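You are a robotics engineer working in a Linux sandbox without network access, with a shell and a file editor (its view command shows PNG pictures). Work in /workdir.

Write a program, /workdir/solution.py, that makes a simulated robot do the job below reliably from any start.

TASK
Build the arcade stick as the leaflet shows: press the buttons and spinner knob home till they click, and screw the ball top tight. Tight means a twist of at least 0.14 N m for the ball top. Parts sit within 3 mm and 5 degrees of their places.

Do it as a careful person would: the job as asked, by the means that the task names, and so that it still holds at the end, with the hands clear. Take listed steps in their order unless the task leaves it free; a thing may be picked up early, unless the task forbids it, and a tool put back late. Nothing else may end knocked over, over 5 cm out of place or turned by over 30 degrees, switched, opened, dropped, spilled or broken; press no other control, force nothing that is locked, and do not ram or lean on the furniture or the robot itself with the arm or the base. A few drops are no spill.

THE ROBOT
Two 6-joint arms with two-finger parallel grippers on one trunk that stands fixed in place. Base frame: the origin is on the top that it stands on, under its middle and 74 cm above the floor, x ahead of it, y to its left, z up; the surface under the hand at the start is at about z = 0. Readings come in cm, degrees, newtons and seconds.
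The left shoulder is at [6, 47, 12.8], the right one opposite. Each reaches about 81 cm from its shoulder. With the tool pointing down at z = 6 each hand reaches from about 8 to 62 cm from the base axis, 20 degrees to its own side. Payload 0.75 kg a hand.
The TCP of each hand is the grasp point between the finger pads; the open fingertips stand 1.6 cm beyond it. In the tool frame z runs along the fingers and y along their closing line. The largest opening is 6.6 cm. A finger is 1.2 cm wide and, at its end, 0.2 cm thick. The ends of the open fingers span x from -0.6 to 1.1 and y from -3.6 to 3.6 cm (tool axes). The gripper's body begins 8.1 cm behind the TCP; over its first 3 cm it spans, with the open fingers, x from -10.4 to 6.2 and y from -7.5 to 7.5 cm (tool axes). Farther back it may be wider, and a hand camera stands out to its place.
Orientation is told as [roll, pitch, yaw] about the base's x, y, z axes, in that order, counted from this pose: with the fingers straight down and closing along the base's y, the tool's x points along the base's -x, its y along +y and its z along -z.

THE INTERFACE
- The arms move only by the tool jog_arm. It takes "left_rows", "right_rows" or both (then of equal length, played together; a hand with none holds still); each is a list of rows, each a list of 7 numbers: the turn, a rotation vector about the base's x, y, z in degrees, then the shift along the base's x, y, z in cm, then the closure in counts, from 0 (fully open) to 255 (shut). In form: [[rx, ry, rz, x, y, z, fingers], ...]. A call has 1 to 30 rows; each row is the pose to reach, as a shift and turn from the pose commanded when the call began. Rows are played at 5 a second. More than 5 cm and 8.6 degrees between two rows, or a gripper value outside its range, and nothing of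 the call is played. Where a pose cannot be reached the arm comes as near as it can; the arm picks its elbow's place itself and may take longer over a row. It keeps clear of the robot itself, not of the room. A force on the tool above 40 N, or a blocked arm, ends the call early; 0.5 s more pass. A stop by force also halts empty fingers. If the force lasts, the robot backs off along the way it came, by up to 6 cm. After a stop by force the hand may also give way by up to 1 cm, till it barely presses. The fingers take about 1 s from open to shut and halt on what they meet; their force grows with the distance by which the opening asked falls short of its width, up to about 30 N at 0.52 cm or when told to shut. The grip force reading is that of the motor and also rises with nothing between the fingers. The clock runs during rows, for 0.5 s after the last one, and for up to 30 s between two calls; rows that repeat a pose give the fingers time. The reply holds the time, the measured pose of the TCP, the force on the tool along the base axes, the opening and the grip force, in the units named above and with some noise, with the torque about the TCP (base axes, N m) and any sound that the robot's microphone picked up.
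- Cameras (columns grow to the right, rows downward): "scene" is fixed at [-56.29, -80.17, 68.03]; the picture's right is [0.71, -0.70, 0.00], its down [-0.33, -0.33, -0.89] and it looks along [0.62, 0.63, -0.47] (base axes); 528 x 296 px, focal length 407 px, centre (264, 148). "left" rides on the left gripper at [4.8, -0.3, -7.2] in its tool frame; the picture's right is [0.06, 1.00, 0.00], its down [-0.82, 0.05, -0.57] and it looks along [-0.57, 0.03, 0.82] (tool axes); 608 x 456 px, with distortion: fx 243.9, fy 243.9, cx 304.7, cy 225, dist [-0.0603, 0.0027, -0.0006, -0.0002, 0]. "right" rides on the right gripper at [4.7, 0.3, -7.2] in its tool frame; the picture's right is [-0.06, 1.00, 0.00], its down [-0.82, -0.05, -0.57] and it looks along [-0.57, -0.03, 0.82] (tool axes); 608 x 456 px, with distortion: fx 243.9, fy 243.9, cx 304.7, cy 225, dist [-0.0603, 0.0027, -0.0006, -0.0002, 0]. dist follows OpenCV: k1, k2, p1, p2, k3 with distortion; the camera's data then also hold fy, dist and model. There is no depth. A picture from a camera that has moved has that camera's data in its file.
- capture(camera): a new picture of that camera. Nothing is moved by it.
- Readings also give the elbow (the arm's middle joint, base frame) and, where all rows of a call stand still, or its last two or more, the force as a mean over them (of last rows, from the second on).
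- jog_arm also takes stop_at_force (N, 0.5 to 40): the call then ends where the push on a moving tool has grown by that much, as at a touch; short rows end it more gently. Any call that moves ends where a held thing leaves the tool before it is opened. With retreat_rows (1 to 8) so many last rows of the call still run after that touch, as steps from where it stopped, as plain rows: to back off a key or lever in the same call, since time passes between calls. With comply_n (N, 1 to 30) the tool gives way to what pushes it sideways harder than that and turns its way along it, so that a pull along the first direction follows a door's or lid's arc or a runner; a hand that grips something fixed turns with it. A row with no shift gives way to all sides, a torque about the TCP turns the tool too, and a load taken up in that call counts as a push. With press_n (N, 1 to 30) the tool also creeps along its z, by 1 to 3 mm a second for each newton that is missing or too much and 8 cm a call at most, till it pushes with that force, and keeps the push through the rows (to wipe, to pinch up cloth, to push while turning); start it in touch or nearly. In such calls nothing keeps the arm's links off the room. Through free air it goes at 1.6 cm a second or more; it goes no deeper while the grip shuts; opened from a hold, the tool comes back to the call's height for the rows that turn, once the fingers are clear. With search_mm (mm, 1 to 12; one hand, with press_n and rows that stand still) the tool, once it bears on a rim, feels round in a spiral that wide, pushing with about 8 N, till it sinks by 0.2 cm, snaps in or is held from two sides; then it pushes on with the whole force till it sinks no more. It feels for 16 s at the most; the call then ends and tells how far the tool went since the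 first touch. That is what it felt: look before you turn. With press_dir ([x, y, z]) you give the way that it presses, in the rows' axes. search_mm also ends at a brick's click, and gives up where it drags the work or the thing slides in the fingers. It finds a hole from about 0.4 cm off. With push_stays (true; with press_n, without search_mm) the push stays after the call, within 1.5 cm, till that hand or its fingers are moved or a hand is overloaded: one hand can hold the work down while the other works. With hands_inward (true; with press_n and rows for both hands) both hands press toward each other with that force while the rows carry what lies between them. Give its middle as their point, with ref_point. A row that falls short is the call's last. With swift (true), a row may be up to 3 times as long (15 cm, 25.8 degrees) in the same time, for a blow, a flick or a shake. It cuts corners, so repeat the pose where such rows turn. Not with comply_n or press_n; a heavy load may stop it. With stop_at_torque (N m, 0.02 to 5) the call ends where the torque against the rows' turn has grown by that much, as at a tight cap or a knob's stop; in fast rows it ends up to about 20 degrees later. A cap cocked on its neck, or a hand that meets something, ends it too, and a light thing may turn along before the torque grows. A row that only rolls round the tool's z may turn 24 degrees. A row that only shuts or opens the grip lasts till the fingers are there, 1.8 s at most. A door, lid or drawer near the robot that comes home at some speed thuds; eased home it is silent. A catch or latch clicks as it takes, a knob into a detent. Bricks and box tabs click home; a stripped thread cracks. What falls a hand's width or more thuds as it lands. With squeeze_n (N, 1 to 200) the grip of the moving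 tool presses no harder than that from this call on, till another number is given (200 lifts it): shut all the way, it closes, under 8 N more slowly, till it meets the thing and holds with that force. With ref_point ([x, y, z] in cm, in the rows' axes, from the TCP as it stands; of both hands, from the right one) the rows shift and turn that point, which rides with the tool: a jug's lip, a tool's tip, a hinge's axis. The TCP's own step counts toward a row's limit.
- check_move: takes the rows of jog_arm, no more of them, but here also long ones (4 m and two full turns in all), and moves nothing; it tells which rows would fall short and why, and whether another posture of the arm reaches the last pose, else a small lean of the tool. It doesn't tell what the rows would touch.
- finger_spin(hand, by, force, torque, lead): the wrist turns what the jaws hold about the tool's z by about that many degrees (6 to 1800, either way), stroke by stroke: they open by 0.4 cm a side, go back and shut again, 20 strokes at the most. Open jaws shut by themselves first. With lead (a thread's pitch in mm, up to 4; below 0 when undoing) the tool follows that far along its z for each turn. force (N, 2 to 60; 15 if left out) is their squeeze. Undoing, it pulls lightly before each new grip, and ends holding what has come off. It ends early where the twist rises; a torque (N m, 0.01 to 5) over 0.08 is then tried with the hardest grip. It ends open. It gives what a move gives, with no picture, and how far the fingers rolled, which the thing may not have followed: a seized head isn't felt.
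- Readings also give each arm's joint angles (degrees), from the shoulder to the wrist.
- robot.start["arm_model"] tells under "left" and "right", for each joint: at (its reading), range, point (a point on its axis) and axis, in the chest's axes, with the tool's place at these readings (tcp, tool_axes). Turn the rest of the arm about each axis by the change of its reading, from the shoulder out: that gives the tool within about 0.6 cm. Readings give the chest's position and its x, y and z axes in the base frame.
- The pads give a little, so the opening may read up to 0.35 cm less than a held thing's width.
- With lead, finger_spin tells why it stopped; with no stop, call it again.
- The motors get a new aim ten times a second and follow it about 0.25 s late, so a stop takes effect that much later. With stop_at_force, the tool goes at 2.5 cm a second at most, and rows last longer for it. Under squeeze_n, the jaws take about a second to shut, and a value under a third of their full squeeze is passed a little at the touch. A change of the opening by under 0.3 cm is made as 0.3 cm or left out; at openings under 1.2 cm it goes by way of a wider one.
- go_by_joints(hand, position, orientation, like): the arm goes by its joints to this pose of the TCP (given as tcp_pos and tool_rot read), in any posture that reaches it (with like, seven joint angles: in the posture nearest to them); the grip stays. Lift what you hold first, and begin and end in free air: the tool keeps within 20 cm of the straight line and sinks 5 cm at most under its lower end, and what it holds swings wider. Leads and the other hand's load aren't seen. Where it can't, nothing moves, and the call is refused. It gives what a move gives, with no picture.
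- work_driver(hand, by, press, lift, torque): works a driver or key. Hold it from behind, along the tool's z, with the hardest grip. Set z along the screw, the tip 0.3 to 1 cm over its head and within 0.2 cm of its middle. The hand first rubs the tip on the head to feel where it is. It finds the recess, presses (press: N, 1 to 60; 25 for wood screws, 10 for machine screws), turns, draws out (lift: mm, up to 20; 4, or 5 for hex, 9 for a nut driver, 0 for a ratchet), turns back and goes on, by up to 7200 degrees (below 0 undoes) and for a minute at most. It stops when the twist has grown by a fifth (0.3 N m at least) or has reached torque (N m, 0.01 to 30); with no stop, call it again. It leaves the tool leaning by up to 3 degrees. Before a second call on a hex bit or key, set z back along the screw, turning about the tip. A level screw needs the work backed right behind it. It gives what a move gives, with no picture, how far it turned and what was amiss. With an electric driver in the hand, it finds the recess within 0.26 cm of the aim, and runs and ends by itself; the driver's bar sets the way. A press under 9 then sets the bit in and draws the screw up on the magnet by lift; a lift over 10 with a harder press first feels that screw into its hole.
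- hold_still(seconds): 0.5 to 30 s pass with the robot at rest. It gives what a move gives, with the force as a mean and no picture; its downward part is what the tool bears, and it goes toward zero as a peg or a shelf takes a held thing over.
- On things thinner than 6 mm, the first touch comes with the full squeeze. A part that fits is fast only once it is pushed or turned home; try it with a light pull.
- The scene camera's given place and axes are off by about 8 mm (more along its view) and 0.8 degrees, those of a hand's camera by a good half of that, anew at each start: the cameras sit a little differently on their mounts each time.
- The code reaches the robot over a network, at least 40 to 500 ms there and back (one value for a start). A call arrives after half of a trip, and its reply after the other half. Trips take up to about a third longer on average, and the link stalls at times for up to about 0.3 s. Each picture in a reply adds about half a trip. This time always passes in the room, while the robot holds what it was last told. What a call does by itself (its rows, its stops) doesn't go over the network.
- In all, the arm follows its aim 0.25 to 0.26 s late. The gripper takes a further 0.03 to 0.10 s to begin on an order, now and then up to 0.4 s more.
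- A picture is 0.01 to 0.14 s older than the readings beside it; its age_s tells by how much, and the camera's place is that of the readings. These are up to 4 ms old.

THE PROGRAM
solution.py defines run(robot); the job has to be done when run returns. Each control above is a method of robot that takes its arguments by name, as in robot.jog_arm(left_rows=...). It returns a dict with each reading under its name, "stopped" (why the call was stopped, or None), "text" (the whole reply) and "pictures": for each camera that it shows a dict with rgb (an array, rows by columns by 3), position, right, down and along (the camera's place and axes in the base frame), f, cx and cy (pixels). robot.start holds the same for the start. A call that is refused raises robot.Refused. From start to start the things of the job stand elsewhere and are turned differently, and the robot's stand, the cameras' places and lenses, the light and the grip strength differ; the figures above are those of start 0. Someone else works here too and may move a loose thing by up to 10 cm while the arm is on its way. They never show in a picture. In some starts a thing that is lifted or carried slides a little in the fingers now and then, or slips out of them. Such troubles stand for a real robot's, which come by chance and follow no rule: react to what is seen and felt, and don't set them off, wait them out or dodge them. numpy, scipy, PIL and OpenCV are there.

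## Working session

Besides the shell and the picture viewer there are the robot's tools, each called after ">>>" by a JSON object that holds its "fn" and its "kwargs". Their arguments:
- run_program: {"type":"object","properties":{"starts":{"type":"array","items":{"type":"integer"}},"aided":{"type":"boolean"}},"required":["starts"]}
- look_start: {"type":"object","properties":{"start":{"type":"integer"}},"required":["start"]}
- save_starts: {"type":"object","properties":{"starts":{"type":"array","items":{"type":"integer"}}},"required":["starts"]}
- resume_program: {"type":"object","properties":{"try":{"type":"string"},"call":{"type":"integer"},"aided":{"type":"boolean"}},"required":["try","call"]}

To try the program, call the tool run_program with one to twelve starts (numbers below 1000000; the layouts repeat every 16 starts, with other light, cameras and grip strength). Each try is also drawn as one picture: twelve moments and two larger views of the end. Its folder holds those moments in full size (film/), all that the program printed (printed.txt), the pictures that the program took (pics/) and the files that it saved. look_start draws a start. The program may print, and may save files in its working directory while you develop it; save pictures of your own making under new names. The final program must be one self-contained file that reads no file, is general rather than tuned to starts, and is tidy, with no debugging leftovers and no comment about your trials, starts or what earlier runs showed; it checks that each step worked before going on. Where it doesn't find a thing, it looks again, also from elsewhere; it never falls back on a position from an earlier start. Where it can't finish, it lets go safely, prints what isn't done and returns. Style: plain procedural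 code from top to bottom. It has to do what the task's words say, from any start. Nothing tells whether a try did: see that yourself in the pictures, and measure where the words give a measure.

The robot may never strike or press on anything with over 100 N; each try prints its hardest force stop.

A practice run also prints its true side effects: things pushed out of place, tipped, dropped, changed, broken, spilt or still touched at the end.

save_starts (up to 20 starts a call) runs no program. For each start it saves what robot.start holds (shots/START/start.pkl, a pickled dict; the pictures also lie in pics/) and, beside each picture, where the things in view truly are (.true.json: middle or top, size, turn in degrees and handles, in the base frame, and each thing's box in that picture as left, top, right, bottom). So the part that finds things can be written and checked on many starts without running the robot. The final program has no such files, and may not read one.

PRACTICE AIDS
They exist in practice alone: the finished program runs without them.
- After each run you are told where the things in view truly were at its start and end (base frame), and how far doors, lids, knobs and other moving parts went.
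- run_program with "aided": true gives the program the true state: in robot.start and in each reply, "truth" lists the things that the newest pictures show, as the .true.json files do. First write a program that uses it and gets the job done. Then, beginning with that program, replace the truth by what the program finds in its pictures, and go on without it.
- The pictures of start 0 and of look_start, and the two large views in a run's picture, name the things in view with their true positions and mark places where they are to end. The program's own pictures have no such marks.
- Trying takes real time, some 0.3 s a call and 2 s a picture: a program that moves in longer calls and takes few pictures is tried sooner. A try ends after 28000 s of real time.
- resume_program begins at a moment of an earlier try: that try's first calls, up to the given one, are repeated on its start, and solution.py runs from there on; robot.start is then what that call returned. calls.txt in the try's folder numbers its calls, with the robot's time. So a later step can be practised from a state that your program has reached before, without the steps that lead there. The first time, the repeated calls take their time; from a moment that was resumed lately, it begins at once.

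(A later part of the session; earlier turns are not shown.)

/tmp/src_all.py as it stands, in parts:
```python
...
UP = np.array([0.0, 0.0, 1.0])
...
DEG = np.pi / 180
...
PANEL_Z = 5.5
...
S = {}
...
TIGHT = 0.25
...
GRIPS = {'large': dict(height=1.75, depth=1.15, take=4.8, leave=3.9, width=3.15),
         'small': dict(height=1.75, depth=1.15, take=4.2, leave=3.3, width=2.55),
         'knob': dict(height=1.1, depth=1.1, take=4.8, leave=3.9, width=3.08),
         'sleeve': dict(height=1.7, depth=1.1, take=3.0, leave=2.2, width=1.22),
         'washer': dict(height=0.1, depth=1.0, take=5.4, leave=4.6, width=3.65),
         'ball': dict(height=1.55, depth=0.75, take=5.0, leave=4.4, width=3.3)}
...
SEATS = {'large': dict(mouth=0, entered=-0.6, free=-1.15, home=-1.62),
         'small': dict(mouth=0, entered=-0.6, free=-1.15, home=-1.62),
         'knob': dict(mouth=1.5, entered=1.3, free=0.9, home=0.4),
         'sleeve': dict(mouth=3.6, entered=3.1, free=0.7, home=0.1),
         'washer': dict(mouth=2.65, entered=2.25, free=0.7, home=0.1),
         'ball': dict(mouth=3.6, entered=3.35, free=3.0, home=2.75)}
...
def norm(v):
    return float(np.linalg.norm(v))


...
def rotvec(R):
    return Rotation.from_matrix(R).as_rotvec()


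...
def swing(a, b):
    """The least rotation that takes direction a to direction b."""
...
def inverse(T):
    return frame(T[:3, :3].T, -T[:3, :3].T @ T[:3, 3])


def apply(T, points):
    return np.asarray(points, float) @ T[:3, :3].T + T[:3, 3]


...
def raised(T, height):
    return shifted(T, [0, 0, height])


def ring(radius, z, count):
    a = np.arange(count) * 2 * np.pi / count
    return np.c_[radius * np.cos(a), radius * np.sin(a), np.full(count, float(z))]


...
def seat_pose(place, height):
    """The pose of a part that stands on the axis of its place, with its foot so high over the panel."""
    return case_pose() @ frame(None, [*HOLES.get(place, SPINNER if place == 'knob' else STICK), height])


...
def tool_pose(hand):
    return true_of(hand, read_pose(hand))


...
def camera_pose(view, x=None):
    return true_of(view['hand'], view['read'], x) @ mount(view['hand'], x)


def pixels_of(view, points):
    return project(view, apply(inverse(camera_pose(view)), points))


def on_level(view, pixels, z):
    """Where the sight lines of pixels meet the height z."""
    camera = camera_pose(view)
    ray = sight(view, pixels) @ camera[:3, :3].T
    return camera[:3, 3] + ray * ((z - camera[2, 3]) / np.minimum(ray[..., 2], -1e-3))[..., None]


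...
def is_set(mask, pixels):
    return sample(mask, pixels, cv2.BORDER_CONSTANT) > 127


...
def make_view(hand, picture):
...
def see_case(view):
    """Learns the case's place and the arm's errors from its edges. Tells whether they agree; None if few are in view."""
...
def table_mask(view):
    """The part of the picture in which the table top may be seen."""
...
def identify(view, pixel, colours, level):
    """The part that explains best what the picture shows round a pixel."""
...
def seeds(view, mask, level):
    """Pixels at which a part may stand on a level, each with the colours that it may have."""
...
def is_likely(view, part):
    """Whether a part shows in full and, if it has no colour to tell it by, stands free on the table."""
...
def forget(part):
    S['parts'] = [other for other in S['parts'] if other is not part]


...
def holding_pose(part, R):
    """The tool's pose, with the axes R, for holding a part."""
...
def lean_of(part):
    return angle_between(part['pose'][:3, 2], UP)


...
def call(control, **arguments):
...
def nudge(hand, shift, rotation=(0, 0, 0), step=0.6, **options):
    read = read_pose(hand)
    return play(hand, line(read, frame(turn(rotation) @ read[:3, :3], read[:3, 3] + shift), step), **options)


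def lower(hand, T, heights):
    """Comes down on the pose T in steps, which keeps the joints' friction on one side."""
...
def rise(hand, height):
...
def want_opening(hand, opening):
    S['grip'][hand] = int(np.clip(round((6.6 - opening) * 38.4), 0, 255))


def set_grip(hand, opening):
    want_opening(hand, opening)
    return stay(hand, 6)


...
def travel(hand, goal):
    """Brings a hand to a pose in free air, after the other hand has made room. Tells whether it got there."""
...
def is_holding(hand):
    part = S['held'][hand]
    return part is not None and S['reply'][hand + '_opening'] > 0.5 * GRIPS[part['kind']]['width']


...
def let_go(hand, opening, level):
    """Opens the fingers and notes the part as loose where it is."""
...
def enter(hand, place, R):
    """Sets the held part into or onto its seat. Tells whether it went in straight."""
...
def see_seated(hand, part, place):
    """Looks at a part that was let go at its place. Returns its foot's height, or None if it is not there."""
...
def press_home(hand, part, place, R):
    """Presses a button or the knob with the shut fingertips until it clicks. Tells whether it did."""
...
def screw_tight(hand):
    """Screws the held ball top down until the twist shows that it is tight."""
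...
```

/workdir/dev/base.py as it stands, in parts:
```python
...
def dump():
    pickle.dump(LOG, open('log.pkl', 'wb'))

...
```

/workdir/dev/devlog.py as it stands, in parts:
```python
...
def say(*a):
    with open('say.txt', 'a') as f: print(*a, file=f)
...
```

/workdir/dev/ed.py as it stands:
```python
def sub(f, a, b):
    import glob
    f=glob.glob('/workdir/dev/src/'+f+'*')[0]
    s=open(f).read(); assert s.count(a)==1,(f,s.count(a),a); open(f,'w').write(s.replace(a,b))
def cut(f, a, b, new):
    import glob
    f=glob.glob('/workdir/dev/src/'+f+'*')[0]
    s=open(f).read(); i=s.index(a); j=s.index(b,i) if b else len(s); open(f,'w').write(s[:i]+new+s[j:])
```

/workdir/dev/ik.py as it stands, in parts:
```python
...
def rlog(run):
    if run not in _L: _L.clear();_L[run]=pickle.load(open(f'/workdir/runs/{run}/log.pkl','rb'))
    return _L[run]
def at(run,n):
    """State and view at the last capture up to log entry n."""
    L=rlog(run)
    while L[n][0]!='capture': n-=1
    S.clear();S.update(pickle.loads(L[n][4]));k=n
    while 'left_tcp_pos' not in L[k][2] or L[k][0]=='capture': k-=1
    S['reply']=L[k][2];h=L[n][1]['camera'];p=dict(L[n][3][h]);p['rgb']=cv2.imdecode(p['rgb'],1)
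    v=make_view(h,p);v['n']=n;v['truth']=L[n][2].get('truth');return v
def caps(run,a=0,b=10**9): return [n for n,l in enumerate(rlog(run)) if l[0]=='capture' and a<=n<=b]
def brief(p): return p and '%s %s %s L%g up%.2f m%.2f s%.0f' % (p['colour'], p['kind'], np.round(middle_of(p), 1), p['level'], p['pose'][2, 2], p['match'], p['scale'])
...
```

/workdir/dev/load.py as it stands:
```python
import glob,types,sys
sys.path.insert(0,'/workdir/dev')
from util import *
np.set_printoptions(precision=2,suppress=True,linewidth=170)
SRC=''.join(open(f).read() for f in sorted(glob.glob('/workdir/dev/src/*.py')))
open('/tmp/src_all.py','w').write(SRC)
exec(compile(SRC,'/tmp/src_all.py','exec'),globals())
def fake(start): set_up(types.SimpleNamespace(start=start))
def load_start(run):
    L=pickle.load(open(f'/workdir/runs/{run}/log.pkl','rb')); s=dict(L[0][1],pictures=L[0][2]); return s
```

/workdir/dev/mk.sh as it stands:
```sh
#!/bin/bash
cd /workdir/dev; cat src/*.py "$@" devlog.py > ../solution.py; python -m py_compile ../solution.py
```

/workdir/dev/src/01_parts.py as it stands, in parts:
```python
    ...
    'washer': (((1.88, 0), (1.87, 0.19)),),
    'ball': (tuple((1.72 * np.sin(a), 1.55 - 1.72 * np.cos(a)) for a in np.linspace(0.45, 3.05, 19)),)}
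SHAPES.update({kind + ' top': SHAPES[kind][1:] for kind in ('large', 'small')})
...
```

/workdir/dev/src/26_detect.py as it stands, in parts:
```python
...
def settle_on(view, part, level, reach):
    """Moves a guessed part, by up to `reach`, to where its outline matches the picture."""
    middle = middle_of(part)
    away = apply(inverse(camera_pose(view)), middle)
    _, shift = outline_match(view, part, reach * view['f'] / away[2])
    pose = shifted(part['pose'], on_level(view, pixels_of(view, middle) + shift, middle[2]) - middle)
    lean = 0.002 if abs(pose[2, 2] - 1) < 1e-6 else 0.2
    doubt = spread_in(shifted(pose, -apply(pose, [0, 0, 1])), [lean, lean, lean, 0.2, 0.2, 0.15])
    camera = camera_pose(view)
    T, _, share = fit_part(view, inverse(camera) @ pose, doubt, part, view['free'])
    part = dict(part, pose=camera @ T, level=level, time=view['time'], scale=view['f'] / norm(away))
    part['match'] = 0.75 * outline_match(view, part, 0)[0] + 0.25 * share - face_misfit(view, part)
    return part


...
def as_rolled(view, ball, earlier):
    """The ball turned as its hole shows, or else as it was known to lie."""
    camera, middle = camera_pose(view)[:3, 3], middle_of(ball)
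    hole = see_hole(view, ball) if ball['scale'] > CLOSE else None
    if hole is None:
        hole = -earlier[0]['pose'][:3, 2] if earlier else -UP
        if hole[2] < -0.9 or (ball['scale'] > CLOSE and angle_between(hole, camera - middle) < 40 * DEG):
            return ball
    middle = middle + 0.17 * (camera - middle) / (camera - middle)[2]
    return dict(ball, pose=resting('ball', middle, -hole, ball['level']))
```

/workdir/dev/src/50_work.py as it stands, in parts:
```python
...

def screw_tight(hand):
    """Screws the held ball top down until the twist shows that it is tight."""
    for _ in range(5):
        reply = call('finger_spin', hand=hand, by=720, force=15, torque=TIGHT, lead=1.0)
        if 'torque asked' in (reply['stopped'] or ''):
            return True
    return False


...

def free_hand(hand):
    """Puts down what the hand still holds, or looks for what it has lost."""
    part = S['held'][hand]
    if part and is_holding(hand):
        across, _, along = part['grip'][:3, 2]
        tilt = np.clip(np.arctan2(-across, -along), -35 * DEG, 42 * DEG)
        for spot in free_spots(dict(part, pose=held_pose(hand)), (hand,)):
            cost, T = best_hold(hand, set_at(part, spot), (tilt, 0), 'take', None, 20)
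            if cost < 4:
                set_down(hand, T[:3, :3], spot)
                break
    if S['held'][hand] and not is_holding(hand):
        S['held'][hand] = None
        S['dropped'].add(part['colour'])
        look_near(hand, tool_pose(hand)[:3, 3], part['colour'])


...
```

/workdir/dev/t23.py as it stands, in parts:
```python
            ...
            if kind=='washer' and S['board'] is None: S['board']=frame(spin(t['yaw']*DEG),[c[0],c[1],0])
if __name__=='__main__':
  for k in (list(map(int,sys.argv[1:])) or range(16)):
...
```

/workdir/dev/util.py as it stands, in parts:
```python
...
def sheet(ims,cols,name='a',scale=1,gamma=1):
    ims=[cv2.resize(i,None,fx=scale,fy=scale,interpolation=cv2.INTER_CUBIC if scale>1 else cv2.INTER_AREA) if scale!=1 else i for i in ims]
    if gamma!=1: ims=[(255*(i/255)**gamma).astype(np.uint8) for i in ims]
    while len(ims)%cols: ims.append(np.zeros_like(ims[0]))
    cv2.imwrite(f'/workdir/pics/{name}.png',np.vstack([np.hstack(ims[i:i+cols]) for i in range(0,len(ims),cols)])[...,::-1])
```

View /workdir/pics/a.png

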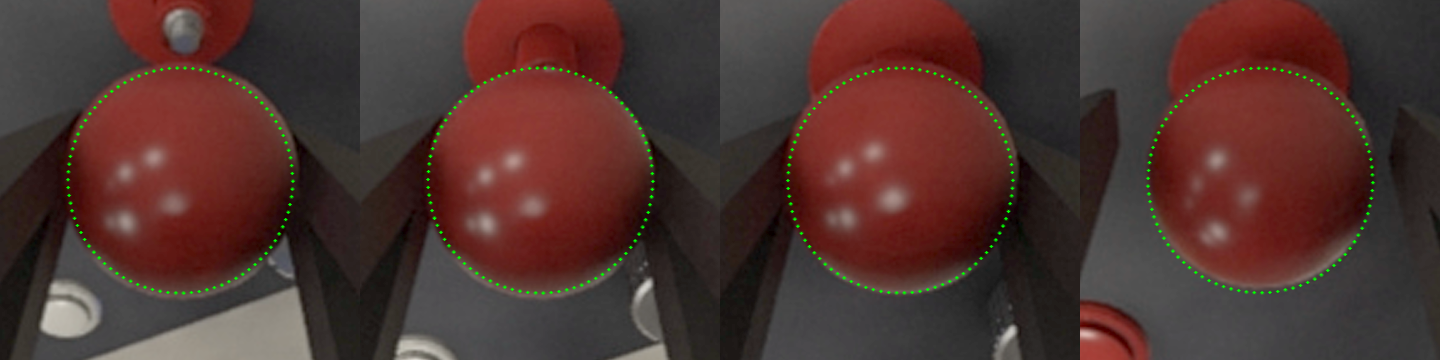

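```bash
cd /workdir/dev; python - <<'EOF'
from ed import *
sub('01',"(1.72 * np.sin(a), 1.55 - 1.72 * np.cos(a)) for a in np.linspace(0.45, 3.05, 19)","(1.75 * np.sin(a), 1.55 - 1.75 * np.cos(a)) for a in np.linspace(0.483, 3.05, 19)")
sub('26',"[lean, lean, lean, 0.2, 0.2, 0.15])","[lean] * 3 + [0.2, 0.2, 0.04 if part['kind'] == 'ball' else 0.15])")
sub('26',"middle + 0.17 * (camera","middle + 0.2 * (camera")
cut('50','def screw_tight','def free_hand','''def screw_tight(hand, part):
    """Screws the ball top down, setting the hand back on its middle in between. Tells whether the twist rose."""
    for _ in range(7):
        reply = call('finger_spin', hand=hand, by=540, force=15, torque=TIGHT, lead=1.0)
        if 'torque asked' in (reply['stopped'] or ''):
            return True
        now = tool_pose(hand)
        upright = swing(now[:3, 2], -UP)
        goal = holding_pose(dict(part, pose=seat_pose('ball', SEATS['ball']['free'])), upright @ now[:3, :3])
        nudge(hand, goal[:3, 3] + 0.5 * UP - now[:3, 3], rotvec(upright))
    return False


def take_back(hand, part, T):
    """Takes a part that did not go home out of its seat again. T is where the tool let it go."""
    want_opening(hand, GRIPS[part['kind']]['leave'])
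    if travel(hand, raised(T, 3.5)) and lower(hand, T, (2, 1, 0.4, 0)):
        if part['kind'] == 'ball':
            call('finger_spin', hand=hand, by=-1800, force=15, lead=-1.0)
        set_grip(hand, 0)
    S['held'][hand] = part
    rise(hand, 3)


def install(hand, place, R):
    """Fits the held part. Tells whether it is home."""
    part = S['held'][hand]
    kind = part['kind']
    S['heard'] = ''
    for _ in range(3):
        if enter(hand, place, R):
            break
        if not is_holding(hand):
            return False
        rise(hand, 3)
    else:
        return False
    release = tool_pose(hand)
    fast = kind != 'ball' or screw_tight(hand, part)
    forget(let_go(hand, GRIPS[kind]['leave'], PANEL_Z))
    rise(hand, 3.5)
    height = see_seated(hand, part, place)
    if kind in ('large', 'small', 'knob') and height is not None:
        fast = press_home(hand, part, place, R) or press_home(hand, part, place, R)
        height = SEATS[kind]['home']
    if not fast or height is None or height > SEATS[kind]['home'] + 0.3:
        take_back(hand, part, release)
        return False
    S['fitted'][place] = part
    S['doubts'] = 0
    return True


''')
EOF
./mk.sh
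```

```text
(no output)
```

>>> {"fn": "run_program", "kwargs": {"starts": [10,14,1,4], "aided": true}}

```text
start 10: the program ran to its end; ended at 1951 s after 1004 calls; force stops 0; side effects: none; picture: runs/020_start10/film.png
truly, at the start (base frame, cm): arcade stick case middle [23.7, 1.2, 4.6], turned 108.0 degrees; shaft sleeve middle [43.2, 25.9, 1.3], turned -133.0 degrees; dust washer middle [42.6, 41.6, 2.1], turned -97.0 degrees; large arcade button middle [21.8, -38.7, 1.2], turned -68.0 degrees; large arcade button middle [27.9, -24.2, 1.2], turned 1.0 degrees; large arcade button middle [54.7, -31.0, 1.2], turned 38.0 degrees; large arcade button middle [46.2, -20.8, 1.2], turned 68.0 degrees; large arcade button middle [45.0, 11.3, 1.2], turned 168.0 degrees; large arcade button middle [43.3, -5.8, 1.2], turned 159.0 degrees; large arcade button middle [35.6, -23.9, 1.2], turned -158.0 degrees; large arcade button middle [17.2, -22.9, 1.2], turned -71.0 degrees; small arcade button middle [31.8, 28.9, 1.2], turned 70.0 degrees; small arcade button middle [18.0, 30.1, 1.2], turned 69.0 degrees; small arcade button middle [57.9, 33.3, 1.2], turned -3.0 degrees; small arcade button middle [46.0, 21.1, 1.2], turned 156.0 degrees; spinner knob middle [26.7, 51.0, 0.9], turned 131.0 degrees
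truly, at the end (base frame, cm): arcade stick case middle [23.7, 1.2, 4.6], turned 108.0 degrees; shaft sleeve middle [27.8, -7.8, 6.9], turned -147.0 degrees; dust washer middle [27.8, -7.7, 5.7], turned -156.0 degrees; large arcade button middle [23.3, 11.8, 5.2], turned -39.0 degrees; large arcade button middle [27.4, 1.5, 5.2], turned -10.0 degrees; large arcade button middle [23.9, 8.1, 5.2], turned 74.0 degrees; large arcade button middle [20.2, 6.9, 5.2], turned -2.0 degrees; large arcade button middle [25.0, 4.5, 5.2], turned -157.0 degrees; large arcade button middle [21.3, 3.3, 5.2], turned -148.0 degrees; large arcade button middle [19.6, 10.6, 5.2], turned -114.0 degrees; large arcade button middle [23.7, 0.3, 5.2], turned -74.0 degrees; small arcade button middle [17.2, -1.7, 5.2], turned 71.0 degrees; small arcade button middle [16.1, 1.7, 5.2], turned 36.0 degrees; small arcade button middle [15.0, 5.2, 5.2], turned -89.0 degrees; small arcade button middle [13.9, 8.8, 5.2], turned 88.0 degrees; spinner knob middle [20.5, -10.8, 6.8], turned 41.0 degrees
Not done: red ball at ball

start 14: the program ran to its end; ended at 2342 s after 1149 calls; force stops 0; side effects: none; picture: runs/020_start14/film.png
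truly, at the start (base frame, cm): arcade stick case middle [34.5, 17.2, 4.6], turned -89.0 degrees; shaft sleeve middle [37.8, 59.9, 1.3], turned 151.0 degrees; dust washer middle [37.2, 46.0, 2.1], turned -91.0 degrees; large arcade button middle [38.5, -6.9, 1.2], turned -84.0 degrees; large arcade button middle [41.9, -14.1, 1.2], turned -176.0 degrees; large arcade button middle [12.4, 12.0, 1.2], turned 150.0 degrees; large arcade button middle [33.0, -14.6, 1.2], turned 78.0 degrees; large arcade button middle [16.6, -24.8, 1.2], turned -124.0 degrees; large arcade button middle [47.9, -3.1, 1.2], turned -117.0 degrees; large arcade button middle [14.4, -6.5, 1.2], turned 111.0 degrees; large arcade button middle [8.4, 6.3, 1.2], turned 3.0 degrees; small arcade button middle [17.8, 55.0, 1.2], turned 127.0 degrees; small arcade button middle [44.6, 58.2, 1.2], turned 164.0 degrees; small arcade button middle [46.4, 40.0, 1.2], turned -175.0 degrees; small arcade button middle [53.0, 47.9, 1.2], turned 108.0 degrees; spinner knob middle [19.5, 42.9, 0.9], turned -12.0 degrees
truly, at the end (base frame, cm): arcade stick case middle [34.3, 17.5, 4.6], turned -90.0 degrees; shaft sleeve middle [37.8, 59.9, 1.3], turned 151.0 degrees; dust washer middle [37.2, 46.0, 2.1], turned -91.0 degrees; large arcade button middle [34.5, 18.3, 5.2], turned -37.0 degrees; large arcade button middle [35.4, 7.3, 5.2], turned -159.0 degrees; large arcade button middle [32.1, 11.0, 5.2], turned -178.0 degrees; large arcade button middle [32.0, 14.7, 5.2], turned 128.0 degrees; large arcade button middle [36.0, 11.0, 5.2], turned -116.0 degrees; large arcade button middle [35.9, 14.7, 5.2], turned -78.0 degrees; large arcade button middle [30.6, 18.2, 5.2], turned 162.0 degrees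; large arcade button middle [31.5, 7.2, 5.2], turned 146.0 degrees; small arcade button middle [17.8, 55.0, 1.2], turned 127.0 degrees; spinner knob middle [19.5, 42.9, 0.9], turned -12.0 degrees; ball top middle [16.9, 2.6, 1.7], turned -74.0 degrees; peg board middle [37.2, 46.0, 1.2], turned -91.0 degrees; leaflet middle [63.4, 17.0, 13.3], turned -86.0 degrees
Not done: white small at ('back', 3)
Not done: grey knob at knob
Not done: red sleeve at sleeve
Not done: red washer at washer
Not done: red ball at ball

start 1: the program ran to its end; ended at 1166 s after 535 calls; force stops 0; side effects: none; picture: runs/020_start1/film.png
truly, at the start (base frame, cm): arcade stick case middle [34.8, -8.0, 4.6], turned -90.0 degrees; dust washer middle [44.3, 22.3, 2.1], turned -92.0 degrees; large arcade button middle [37.6, -31.6, 1.2], turned 102.0 degrees; large arcade button middle [31.6, -30.5, 1.2], turned 148.0 degrees; large arcade button middle [29.9, -37.5, 1.2], turned -128.0 degrees; large arcade button middle [26.9, -44.1, 1.2], turned -157.0 degrees; large arcade button middle [12.9, -23.3, 1.2], turned -71.0 degrees; large arcade button middle [44.4, -40.1, 1.2], turned 169.0 degrees; large arcade button middle [58.7, -35.5, 1.2], turned 127.0 degrees; large arcade button middle [33.9, -44.7, 1.2], turned -174.0 degrees; small arcade button middle [18.1, -5.4, 1.2], turned -173.0 degrees; small arcade button middle [48.5, 3.5, 1.2], turned -158.0 degrees; small arcade button middle [28.8, 28.7, 1.2], turned 127.0 degrees; small arcade button middle [15.3, 2.6, 1.2], turned -80.0 degrees; ball top middle [29.6, 16.4, 1.6], turned -4.0 degrees; peg board middle [44.3, 22.3, 1.2], turned -92.0 degrees
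truly, at the end (base frame, cm): arcade stick case middle [34.8, -8.0, 4.6], turned -90.0 degrees; dust washer middle [44.3, 22.3, 2.1], turned -92.0 degrees; large arcade button middle [35.0, -7.2, 5.2], turned 133.0 degrees; large arcade button middle [31.1, -7.2, 5.2], turned -126.0 degrees; large arcade button middle [36.4, -10.8, 5.2], turned -66.0 degrees; large arcade button middle [36.4, -14.5, 5.2], turned -110.0 degrees; large arcade button middle [32.5, -10.8, 5.2], turned 25.0 degrees; large arcade button middle [32.5, -14.5, 5.2], turned -150.0 degrees; large arcade button middle [35.8, -18.2, 5.2], turned -72.0 degrees; large arcade button middle [31.9, -18.2, 5.2], turned -131.0 degrees; small arcade button middle [41.8, -7.2, 5.2], turned 170.0 degrees; small arcade button middle [51.2, 9.3, 1.4], turned 117.0 degrees; small arcade button middle [41.8, -10.8, 5.2], turned 71.0 degrees; small arcade button middle [15.3, 2.6, 1.2], turned -80.0 degrees; ball top middle [29.6, 16.4, 1.6], turned -4.0 degrees; peg board middle [44.3, 22.3, 1.2], turned -92.0 degrees
Not done: orange small at ('back', 2)
Not done: white small at ('back', 3)
Not done: grey knob at knob
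Not done: red sleeve at sleeve
Not done: red washer at washer
Not done: red ball at ball

start 4: the program ran to its end; ended at 1926 s after 870 calls; force stops 0; side effects: none; picture: runs/020_start4/film.png
truly, at the start (base frame, cm): arcade stick case middle [35.7, -13.3, 4.6], turned -91.0 degrees; shaft sleeve middle [37.5, 6.6, 1.3], turned -177.0 degrees; dust washer middle [43.2, 15.3, 2.1], turned -92.0 degrees; large arcade button middle [20.1, -41.7, 1.2], turned -161.0 degrees; large arcade button middle [32.3, -42.3, 1.2], turned 78.0 degrees; large arcade button middle [20.5, -30.8, 1.2], turned 26.0 degrees; large arcade button middle [21.3, -20.9, 1.2], turned -110.0 degrees; large arcade button middle [35.1, -49.8, 1.2], turned 29.0 degrees; large arcade button middle [20.6, -54.1, 1.2], turned -85.0 degrees; large arcade button middle [36.6, -35.9, 1.2], turned 106.0 degrees; large arcade button middle [52.5, -37.1, 1.2], turned -162.0 degrees; small arcade button middle [36.2, 15.3, 1.2], turned -16.0 degrees; small arcade button middle [39.9, 28.4, 1.2], turned -70.0 degrees; small arcade button middle [16.3, 0.4, 1.2], turned -137.0 degrees; spinner knob middle [27.6, 34.8, 0.9], turned 162.0 degrees; ball top middle [25.5, 22.2, 1.6], turned -17.0 degrees
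truly, at the end (base frame, cm): arcade stick case middle [35.8, -13.3, 4.6], turned -91.0 degrees; dust washer middle [34.8, -3.6, 5.7], turned -95.0 degrees; large arcade button middle [32.7, -23.5, 5.2], turned -139.0 degrees; large arcade button middle [36.6, -23.6, 5.2], turned 119.0 degrees; large arcade button middle [37.3, -16.2, 5.2], turned 63.0 degrees; large arcade button middle [33.4, -16.1, 5.2], turned 32.0 degrees; large arcade button middle [37.2, -19.9, 5.2], turned 85.0 degrees; large arcade button middle [33.3, -19.8, 5.2], turned -6.0 degrees; large arcade button middle [32.1, -12.5, 5.2], turned 164.0 degrees; large arcade button middle [36.0, -12.5, 5.2], turned 180.0 degrees; small arcade button middle [42.6, -23.6, 5.2], turned 178.0 degrees; small arcade button middle [42.6, -19.9, 5.2], turned -139.0 degrees; small arcade button middle [42.7, -16.2, 5.2], turned -152.0 degrees; small arcade button middle [42.8, -12.6, 5.2], turned -174.0 degrees; spinner knob middle [42.5, -3.0, 6.8], turned 81.0 degrees; ball top middle [17.9, 2.2, 1.6], turned -47.0 degrees
Not done: red ball at ball
```

```bash
cd /workdir/dev; cat > sm <<'EOF'
#!/bin/bash
# sm prefix : one line per run, then the unusual lines
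for d in /workdir/runs/$1*; do r=$(basename $d)
echo "## $r ok=$(grep -c '===== OK' $d/say.txt) surveys=$(grep -c ' survey ' $d/say.txt) pickfail=$(grep -c 'pick_up FAIL' $d/say.txt) enterfail=$(grep -c 'enter FAIL' $d/say.txt) turns=$(grep -c plan_turn $d/say.txt)"
/workdir/dev/sy $r 0 99999 ${2:-130} | grep -E 'FAIL|left the tool|leant|Error|thud|look_near|force on|blocked|plan_turn|None inf|refus|short|crack' | grep -v 'keep_case_in_sight ok' | head -${3:-14}
done
EOF
chmod +x sm; ./sm 020
```

```text
## 020_start1 ok=10 surveys=2 pickfail=16 enterfail=0 turns=7
47 pick_up FAIL 4.8 None (ball , [29.6, 16.4, 1.6], 0)
199 pick_up FAIL 4.8 None (large, [33.9, -44.7, 1.2], 0)
203 look_near (right, array([ 27.13, -44.45, 1.04]), blue)
203 pick_up FAIL 6.6 None (large, [33.9, -44.7, 1.2], 0)
392 travel FAIL left [14.32 -5.92 6.46] [49.25 3.06 10.84]
393 travel FAIL left [19.93 15.86 6.72] [49.45 2.85 12.61]
 394 {} heard: thud
495 pick_up FAIL 4.25 None (small, [51.2, 9.3, 1.4], 143)
495 plan_turn (left, tilt, 14, 49, side, 0.0, roll, 39, -111, array([46. , 40. , 0. , 0.1])) 64.2
497 pick_up FAIL 4.25 None (small, [51.2, 9.3, 1.4], 143)
497 plan_turn (left, tilt, -28, 49, side, 0.0, roll, 146, -114, array([48. , 42. , 0. , 0.1])) 17.6
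502 look_near (left, array([51.99, 8.7 , 1.24]), orange)
502 pick_up FAIL 6.55 None (small, [51.2, 9.3, 1.4], 143)
504 pick_up FAIL 4.25 None (small, [51.2, 9.3, 1.4], 143)
## 020_start10 ok=15 surveys=4 pickfail=10 enterfail=13 turns=8
 199 {} heard: thud stop: the held thing left the tool; the commanded pose is now the measured one
199 travel FAIL right [19.72 6.73 11.33] [ 45.69 -19.79 14.7 ]
199 enter FAIL 0
201 look_near (right, array([ 45.69, -19.79, 14.7 ]), blue)
203 pick_up FAIL 4.85 None (large, [42.4, -23.4, 1.7], 148)
203 plan_turn (right, tilt, 42, -42, side, 0.0, roll, 81, -11, array([ 40. , -40. , 0. , 0.05])) 2.4
224 plan_turn (right, tilt, -28, 49, side, 0.0, roll, 168, 114, array([ 46. , -42. , 0. , 0.02])) 8.6
 235 {} stop: the held thing left the tool; the commanded pose is now the measured one
235 travel FAIL right [ 46.27 -42.46 6.45] [ 37.82 -40.04 7.28]
238 look_near (right, array([ 37.82, -40.04, 7.28]), blue)
240 pick_up FAIL 4.8 None (large, [43.6, -41.0, 1.6], 83)
240 plan_turn (right, tilt, -42, 35, side, 0.0, roll, -28, 21, array([ 42. , -18. , 0. , 0.07])) 1.7
242 pick_up FAIL 4.8 None (large, [43.6, -41.0, 1.6], 83)
242 plan_turn (right, tilt, 42, -42, side, 0.0, roll, -124, -12, array([ 38. , -40. , 0. , 0.02])) 2.0
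## 020_start14 ok=11 surveys=1 pickfail=15 enterfail=25 turns=0
64 enter FAIL [-0.11 0.23 15.52]
75 enter FAIL [-0.21 0.09 0.84]
86 enter FAIL [0.02 0.24 0.02]
118 enter FAIL [-0.17 0.22 14.92]
129 enter FAIL [-0.2 0.05 0.41]
141 enter FAIL [-0.19 0.11 1.21]
173 enter FAIL [-0.08 0.21 17.77]
185 enter FAIL [-0.25 0.03 0.31]
197 enter FAIL [0.44 0.73 0.29]
229 enter FAIL [-0.12 0.26 16.67]
241 enter FAIL [-0.24 0.05 0.45]
253 enter FAIL [-0.02 0.17 0.3 ]
285 enter FAIL [-0.14 0.23 13.77]
297 enter FAIL [-0.21 0.04 0.66]
## 020_start4 ok=15 surveys=4 pickfail=6 enterfail=4 turns=0
48 look_near (right, array([ 52.68, -37.2 , 1.2 ]), red)
48 pick_up FAIL 6.59 None (large, [44.1, -35.4, 1.2], 0)
51 pick_up FAIL 4.79 None (small, [36.2, 15.3, 1.2], 0)
107 enter FAIL [-0.31 0.17 18.5 ]
325 enter FAIL [-0.06 0.67 19.78]
393 enter FAIL [-0.28 0.14 13.21]
557 enter FAIL [-0.24 0.09 16. ]
737 pick_up FAIL 5.0 None (ball , [17.9, 2.2, 1.6], 0)
781 pick_up FAIL 5.0 None (ball , [17.9, 2.2, 1.6], 0)
825 pick_up FAIL 5.0 None (ball , [17.9, 2.2, 1.6], 0)
869 pick_up FAIL 5.0 None (ball , [17.9, 2.2, 1.6], 0)
869 do_step ===== FAIL (ball, red, ball)
```

```bash
cd /workdir/dev; ./sy 020_start14 44 112 150 | grep -v 'keep_case_in_sight ok'; grep '=====' ../runs/020_start14/say.txt | cut -c1-70
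```

```text
44 survey True [ 35.42 16.39 270.05] [54.48 15.39] [38.49 45.17] 
44 choose (large, red, (far, 0)) red large [15.9 20. 1.2] L0 up1.00 m0.93 s7 v1.0
44 plan_carry (left, tilt, 0, 0, side, 0.0, roll, 0, -5, None) 0.0
54 pick_up OK 3.31 red large [15.8 20.1 1.3] L0 up1.00 m0.71 s16 v1.0 (ball , [14.5, 21.1, 4.4], 1)
56 see_held ok [0.63 0.77] [ 0.67 -0.01 0.46] lean 8.9 (ball , [34.4, 17.7, 10.4], 1)
59 see_held ok [0.74 0.72] [ 0.69 -0. 0.45] lean 1.2 (ball , [34.9, 17.7, 7.6], 8)
 63 {press_n: 4, search_mm: 3} went: [-0.25, 0.14, -0.28] stop: it sank and bears again, or is held from two sides; the commanded pose is now the meas
64 see_held ok [0.7 0.92] [ 0.65 -0. 0.73] lean 15.5 (ball , [34.7, 18.1, 6.5], 7)
64 enter FAIL [-0.11 0.23 15.52]
67 see_held ok [0.96 0.99] [ 0.65 -0. 0.74] lean 2.9 (ball , [35.0, 17.8, 11.1], 20)
70 see_held ok [0.97 0.74] [ 0.63 -0.01 0.79] lean 0.2 (ball , [34.7, 18.0, 7.7], 24)
 74 {press_n: 4, search_mm: 3} went: [-0.06, 0.06, 0.07]
75 see_held ok [0.99 1. ] [ 0.62 -0.01 0.81] lean 0.9 (ball , [34.6, 18.1, 6.6], 25)
75 enter FAIL [-0.21 0.09 0.84]
78 see_held ok [0.97 0.98] [ 0.63 -0. 0.72] lean 0.9 (ball , [35.0, 17.9, 10.7], 10)
81 see_held ok [0.98 1. ] [ 0.62 -0.01 0.75] lean 0.3 (ball , [34.7, 18.1, 7.5], 11)
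 85 {press_n: 4, search_mm: 3} went: [-0.12, 0.12, 0.17]
86 see_held ok [0.98 0.99] [ 0.6 -0.01 0.78] lean 0.0 (ball , [34.5, 18.1, 6.7], 14)
86 enter FAIL [0.02 0.24 0.02]
90 see_held ok [1. 1.] [0.58 0. 0.83] lean 0.8 (ball , [17.4, 2.3, 6.3], 12)
98 choose (large, red, (far, 0)) red large [18. 2. 1.2] L0 up1.00 m0.71 s6 v1.0
98 plan_carry (left, tilt, 0, 0, side, 0.0, roll, -5, -5, None) 0.0
108 pick_up OK 3.31 red large [18.2 2.2 1.3] L0 up1.00 m0.74 s16 v1.0 (ball , [17.4, 3.2, 5.1], 2)
110 see_held ok [0.64 0.82] [ 0.58 -0. 0.48] lean 10.2 (ball , [34.7, 17.6, 11.1], 1)
547 1188s do_step ===== OK ('large', 'red', ('far', 0))
605 1309s do_step ===== OK ('large', 'yellow', ('far', 1))
640 1370s do_step ===== OK ('large', 'green', ('near', 0))
697 1474s do_step ===== OK ('large', 'blue', ('near', 1))
755 1579s do_step ===== OK ('large', 'blue', ('far', 2))
814 1691s do_step ===== OK ('large', 'green', ('far', 3))
850 1767s do_step ===== OK ('large', 'yellow', ('near', 2))
899 1879s do_step ===== OK ('large', 'red', ('near', 3))
935 1955s do_step ===== OK ('small', 'white', ('back', 0))
971 2017s do_step ===== OK ('small', 'orange', ('back', 1))
1007 2082s do_step ===== OK ('small', 'orange', ('back', 2))
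1148 2338s do_step ===== FAIL ('small', 'white', ('back', 3))
```

```bash
cd /workdir/dev; cat > mkset.py <<'EOF'
# collects close views of loose parts with truth into dev/set/<run>.pkl
from ik import *
import os
KIND={'large':'large','small':'small','spinner':'knob','ball':'ball','shaft':'sleeve','dust':'washer'}
os.makedirs('set',exist_ok=True)
for run in sys.argv[1:]:
    out=[];seen={}
    for n in caps(run):
        v=at(run,n)
        if S['held'][v['hand']] or S['P'][48,48]==0 or not v['truth']: continue
        cam=camera_pose(v)[:3,3];T=[]
        for t in v['truth']:
            k=KIND.get(t['name'].split()[0])
            if not k or t['centre'][2]>4: continue
            c=np.array(t['centre']);sc=v['f']/norm(c-cam);px=pixels_of(v,c+ring(2.2,0,8))
            key=(k,*np.round(c[:2]))
            if sc>11 and is_set(v['free'],px).mean()>.8 and seen.get(key,0)<4: T.append((k,c,t['tilt']));seen[key]=seen.get(key,0)+1
        if T:
            L=rlog(run);out.append((run,n,L[n][4],L[n][3][v['hand']],v['hand'],{k:x for k,x in S['reply'].items() if k not in('truth','text')},T))
    pickle.dump(out,open(f'set/{run}.pkl','wb'));print(run,len(out))
EOF
python mkset.py 016_start0 016_start1 018_start0 020_start1 020_start4 020_start10 020_start14
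cat > t24.py <<'EOF'
from ik import *
def cases(pat='*'):
    for f in sorted(glob.glob(f'/workdir/dev/set/{pat}.pkl')):
        for run,n,st,p,h,reply,T in pickle.load(open(f,'rb')):
            S.clear();S.update(dropped=set(),doubts=0);S.update(pickle.loads(st));S['reply']=reply
            v=make_view(h,dict(p,rgb=cv2.imdecode(p['rgb'],1)));v['n']=n;v['run']=run
            yield v,T
def crop(v,c,size=140,w=3.0):
    px=pixels_of(v,c);k=w*v['f']/apply(inverse(camera_pose(v)),c)[2];s=size/2/k
    M=np.array([[s,0,size/2-s*px[0]],[0,s,size/2-s*px[1]]]);im=cv2.warpAffine(v['rgb'],M,(size,size),flags=cv2.INTER_CUBIC)
    return (255*(im/255)**.7).astype(np.uint8)
if __name__=='__main__':
    ims=[];good=0;worst={}
    for v,T in cases(*sys.argv[1:2]):
        see_case(v);sd=seeds(v,table_mask(v),0)
        for k,c,tilt in T:
            px,col=min(sd,key=lambda s:norm(s[0]-pixels_of(v,c)),default=(None,None))
            far=px is None or norm(on_level(v,px,c[2])-c)>2.8
            if tilt>30 and not far: S['dropped']=set(col)
            p=None if far else identify(v,px,col,0)
            ok=p and p['kind']==k and (k=='ball' or abs(lean_of(p)/DEG-tilt)<25) and is_likely(v,p)
            if ok: good+=1;worst.setdefault((k,p['colour']),[]).append(p['match'])
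            else:
                print(len(ims),v['run'][4:],v['n'],k,tilt,'->',brief(p),p and is_likely(v,p));im=crop(v,c);cv2.putText(im,str(len(ims)),(2,14),0,.5,(255,255,0));ims.append(im)
    print(good,'good',{k:np.round(np.percentile(x,[0,50]),2).tolist() for k,x in worst.items()})
    if ims: sheet(ims[:40],10)
EOF
time python t24.py
```

```text
016_start0 24
016_start1 12
018_start0 9
020_start1 17
020_start4 24
020_start10 27
020_start14 29
0 start0 139 ball 0 -> red large [26.4 28.3  1.3] L0 up-0.98 m0.83 s17 True
1 start0 183 ball 0 -> red large [26.3 28.3  1.3] L0 up-0.99 m0.83 s16 True
2 start0 227 ball 0 -> red large [26.4 28.3  1.3] L0 up-0.99 m0.84 s16 True
3 start1 416 small 0 -> grey knob [15.8  2.3  0.9] L0 up1.00 m0.55 s13 True
4 start1 495 small 143 -> orange small [51.8  8.8  1.3] L0 up0.21 m0.62 s17 True
5 start1 499 small 143 -> orange small [51.9  8.5  1.4] L0 up0.17 m0.60 s17 True
6 start1 504 small 143 -> orange small [52.1  8.7  1.4] L0 up-0.24 m0.69 s15 True
7 start10 915 ball 80 -> red large [ 34.5 -20.2   1.3] L0 up-1.00 m0.81 s16 True
8 start10 959 ball 80 -> red large [ 34.5 -20.2   1.3] L0 up-0.99 m0.81 s17 True
9 start14 47 ball 0 -> red large [15.8 20.1  1.3] L0 up1.00 m0.70 s16 True
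10 start14 100 ball 0 -> red large [18.2  2.2  1.3] L0 up1.00 m0.74 s16 True
11 start14 155 ball 37 -> red large [18.   1.6  1.3] L0 up-0.99 m0.82 s15 True
12 start14 211 ball 38 -> red large [17.8  2.6  1.3] L0 up-1.00 m0.80 s16 True
13 start14 267 ball 38 -> red large [17.9  1.8  1.3] L0 up-0.99 m0.81 s15 True
14 start14 323 ball 38 -> red large [17.6  1.5  1.3] L0 up-0.99 m0.82 s15 True
15 start14 378 ball 37 -> red large [17.8  1.8  1.3] L0 up-0.99 m0.81 s15 True
16 start14 434 ball 38 -> red large [17.8  2.1  1.3] L0 up-0.99 m0.81 s16 True
17 start14 490 ball 38 -> red large [17.6  1.9  1.3] L0 up-0.99 m0.81 s15 True
18 start4 737 ball 0 -> red large [18.   2.1  1.3] L0 up1.00 m0.77 s16 True
19 start4 781 ball 0 -> red large [18.   2.1  1.2] L0 up1.00 m0.76 s16 True
20 start4 825 ball 0 -> red large [18.   2.1  1.2] L0 up1.00 m0.76 s16 True
21 start4 869 ball 0 -> red large [18.   2.   1.3] L0 up1.00 m0.87 s16 True
148 good {('large', 'red'): [0.79, 0.88], ('large', 'yellow'): [0.78, 0.91], ('large', 'green'): [0.67, 0.88], ('large', 'blue'): [0.55, 0.83], ('small', 'white'): [0.49, 0.84], ('small', 'orange'): [0.8, 0.89], ('knob', 'grey'): [0.59, 0.64], ('washer', 'red'): [0.99, 1.0], ('ball', 'red'): [0.68, 0.76], ('sleeve', 'red'): [0.8, 0.88]}
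real	0m29.584s
user	0m29.746s
sys	0m0.214s
```

View /workdir/pics/a.png

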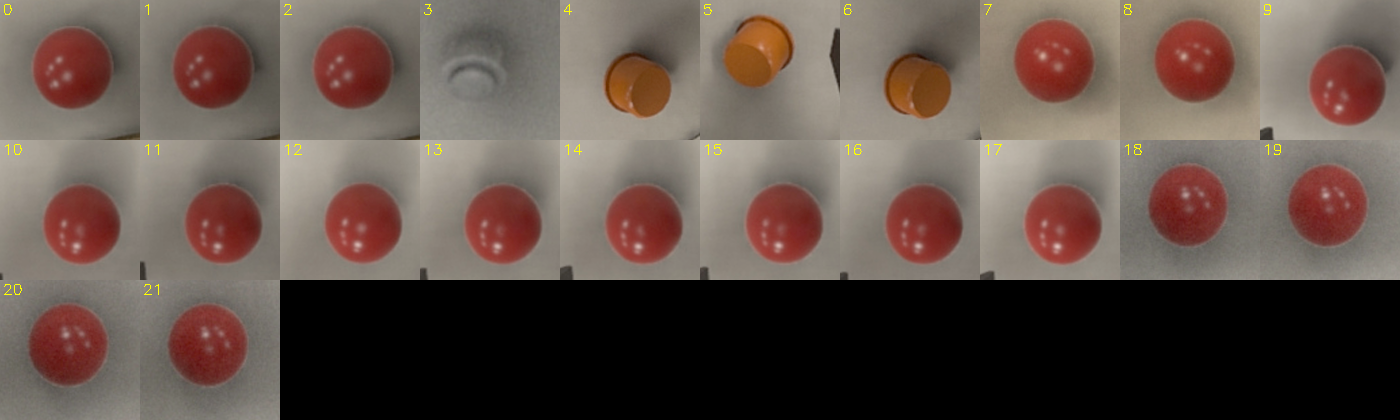

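```bash
cd /workdir/dev; ./sy 020_start10 190 275 135 | grep -v -E 'keep_case_in_sight ok|choose|see_seated'; echo; ./sy 020_start10 700 9999 125 | grep -v -E 'keep_case_in_sight ok|choose|see_seated|press_n|plan_carry' | head -42
```

```text
198 pick_up OK 3.17 blue large [ 45.8 -20.7 1.1] L0 up1.00 m0.81 s17 v1.0 (large, [46.0, -21.1, 4.7], 1)
 199 {} heard: thud stop: the held thing left the tool; the commanded pose is now the measured one
199 travel FAIL right [19.72 6.73 11.33] [ 45.69 -19.79 14.7 ]
199 enter FAIL 0
201 look_near (right, array([ 45.69, -19.79, 14.7 ]), blue)
201 plan_carry (right, tilt, 7, 7, side, 0.0, roll, -3, 24, None) 1.3
203 pick_up FAIL 4.85 None (large, [42.4, -23.4, 1.7], 148)
203 plan_turn (right, tilt, 42, -42, side, 0.0, roll, 81, -11, array([ 40. , -40. , 0. , 0.05])) 2.4
213 pick_up OK 3.18 blue large [ 43. -22.9 1. ] L0 up-1.00 m0.82 s20 v1.0 (large, [43.3, -23.0, 4.8], 179)
216 see_held ok [0.8 0.88] [0.47 0. 1.34] lean 94.6 (large, [40.7, -39.7, 7.0], 96)
224 plan_turn (right, tilt, -28, 49, side, 0.0, roll, 168, 114, array([ 46. , -42. , 0. , 0.02])) 8.6
234 pick_up OK 3.17 blue large [ 40.8 -39.6 1.6] L0 up0.02 m0.64 s15 v1.0 (large, [40.3, -40.1, 4.1], 83)
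 235 {} stop: the held thing left the tool; the commanded pose is now the measured one
235 travel FAIL right [ 46.27 -42.46 6.45] [ 37.82 -40.04 7.28]
238 look_near (right, array([ 37.82, -40.04, 7.28]), blue)
238 plan_carry (right, tilt, 7, 7, side, 0.0, roll, 1, 24, None) 1.3
240 pick_up FAIL 4.8 None (large, [43.6, -41.0, 1.6], 83)
240 plan_turn (right, tilt, -42, 35, side, 0.0, roll, -28, 21, array([ 42. , -18. , 0. , 0.07])) 1.7
242 pick_up FAIL 4.8 None (large, [43.6, -41.0, 1.6], 83)
242 plan_turn (right, tilt, 42, -42, side, 0.0, roll, -124, -12, array([ 38. , -40. , 0. , 0.02])) 2.0
244 pick_up FAIL 4.8 None (large, [43.6, -41.0, 1.6], 83)
244 plan_turn (right, tilt, -35, 49, side, 0.0, roll, 141, 114, array([ 48. , -42. , 0. , 0.02])) 3.9
247 pick_up FAIL 4.8 None (large, [43.6, -41.0, 1.6], 83)
247 plan_turn (right, tilt, -35, 49, side, 0.0, roll, -26, 114, array([ 46. , -42. , 0. , 0.01])) 2.1
258 pick_up OK 3.14 blue large [ 43.2 -40.9 1.6] L0 up-0.03 m0.62 s17 v1.0 (large, [43.3, -40.9, 5.0], 85)
260 see_held ok [0.67 0.94] [ 0.07 -0.01 1.24] lean 4.1 (large, [46.3, -41.8, 6.4], 3)
268 plan_carry (right, tilt, 7, 7, side, 0.0, roll, 3, 24, None) 1.3

704 pick_up OK 1.18 red sleeve [40.2 9.8 1.1] L0 up1.00 m0.92 s17 v1.0 (shaft, [40.5, 10.0, 4.7], 2)
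706 see_held ok [0.93 0.95] [0.43 0. 1.19] lean 2.8 (shaft, [28.3, -8.1, 15.0], 2)
706 enter FAIL 0
707 enter FAIL 0
711 enter FAIL 0
717 see_held ok [0.98 0.97] [0.43 0. 1.18] lean 1.7 (shaft, [40.2, 10.0, 6.7], 0)
735 pick_up OK 1.2 red sleeve [39.9 10.1 1.1] L0 up1.00 m0.92 s17 v1.0 (shaft, [40.2, 10.2, 4.7], 2)
737 see_held ok [0.93 0.97] [ 0.28 -0. 1.08] lean 3.0 (shaft, [27.9, -8.1, 14.7], 2)
740 see_held ok [0.97 0.93] [0.28 0. 1.09] lean 0.7 (shaft, [27.7, -7.8, 11.1], 2)
745 see_held ok [0.77 0.97] [ 0.43 -0.01 0.89] lean 3.3 (shaft, [27.8, -8.0, 9.3], 9)
745 enter OK [2.48 0.07 3.33]
748 do_step ===== OK (sleeve, red, sleeve)
758 pick_up OK 3.65 red washer [42. 41.7 1.9] L2 up1.00 m1.00 s18 v1.0 (dust , [42.5, 41.7, 5.6], 1)
760 see_held ok [0.93 0.92] [ 0.05 -0. 1. ] lean 1.1 (shaft, [27.8, -7.8, 6.9], 0)
763 see_held ok [0.84 0.84] [ 0.06 -0. 0.99] lean 0.3 (dust , [27.7, -7.8, 9.9], 0)
768 see_held ok [0.97 0.96] [0.02 0. 1. ] lean 0.4 (dust , [27.7, -7.7, 6.5], 0)
768 enter OK [0.7 0.08 0.45]
772 do_step ===== OK (washer, red, washer)
772 plan_turn (left, tilt, -35, 35, side, 0.0, roll, 19, 9, array([44. , 16. , 0. , 0.12])) 1.9
775 see_hole [-0.51 0.03 0.86] 0.29
782 pick_up OK 3.22 red ball [31.8 33.2 1.7] L0 up-0.86 m0.85 s15 v1.0 (large, [23.3, 11.8, 5.2], 0)
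784 see_held ok [0.92 0.86] [0.19 0. 0.79] lean 78.2 (large, [23.3, 11.8, 5.2], 0)
792 plan_turn (left, tilt, -7, 49, side, 0.0, roll, 9, -103, array([38. , 12. , 0. , 0.02])) 10.9
794 pick_up FAIL 5.02 None (large, [23.3, 11.8, 5.2], 0)
835 survey True [ 23.23 1.07 108.05] [51.59 -1.25] [41.96 41.7 ] 
838 see_hole None 0.73
846 pick_up OK 3.3 red ball [44.1 16.5 1.6] L0 up1.00 m0.78 s18 v1.0 (large, [23.3, 11.8, 5.2], 0)
848 see_held ok [0.99 0.99] [ 0.21 -0. 0.72] lean 1.1 (spinn, [20.5, -10.8, 6.8], 0)
859 see_hole None 0.85
867 pick_up OK 3.26 red ball [21.6 -5. 7.2] L5.5 up1.00 m0.90 s18 v1.0 (small, [17.2, -1.7, 5.2], 0)
869 see_held ok [0.97 0.97] [ 0.25 -0.04 0.55] lean 1.7 (dust , [27.8, -7.7, 5.7], 0)
872 see_held ok [0.9 0.89] [ 0.25 -0.03 0.56] lean 0.3 (shaft, [27.8, -7.8, 6.9], 0)
877 see_held ok [0.91 0.92] [ 0.24 -0.03 0.57] lean 1.3 (dust , [27.8, -7.7, 5.7], 0)
877 enter FAIL [2.92 1.55 1.23]
881 see_held ok [0.96 0.93] [ 0.25 -0.03 0.56] lean 0.3 (dust , [27.8, -7.7, 5.7], 0)
884 see_held ok [0.92 0.9 ] [ 0.25 -0.03 0.56] lean 1.1 (dust , [27.8, -7.7, 5.7], 0)
889 see_held ok [0.9 0.9] [ 0.25 -0.03 0.56] lean 0.2 (dust , [27.8, -7.7, 5.7], 0)
889 enter FAIL [3. 1.51 0.2 ]
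893 see_held ok [0.94 0.93] [ 0.25 -0.03 0.55] lean 0.8 (dust , [27.8, -7.7, 5.7], 0)
896 see_held ok [0.9 0.93] [ 0.25 -0.03 0.56] lean 1.1 (shaft, [27.8, -7.8, 6.9], 0)
901 see_held ok [0.86 0.63] [ 0.25 -0.03 0.55] lean 0.5 (shaft, [27.8, -7.8, 6.9], 0)
901 enter FAIL [3.52 0.69 0.47]
```

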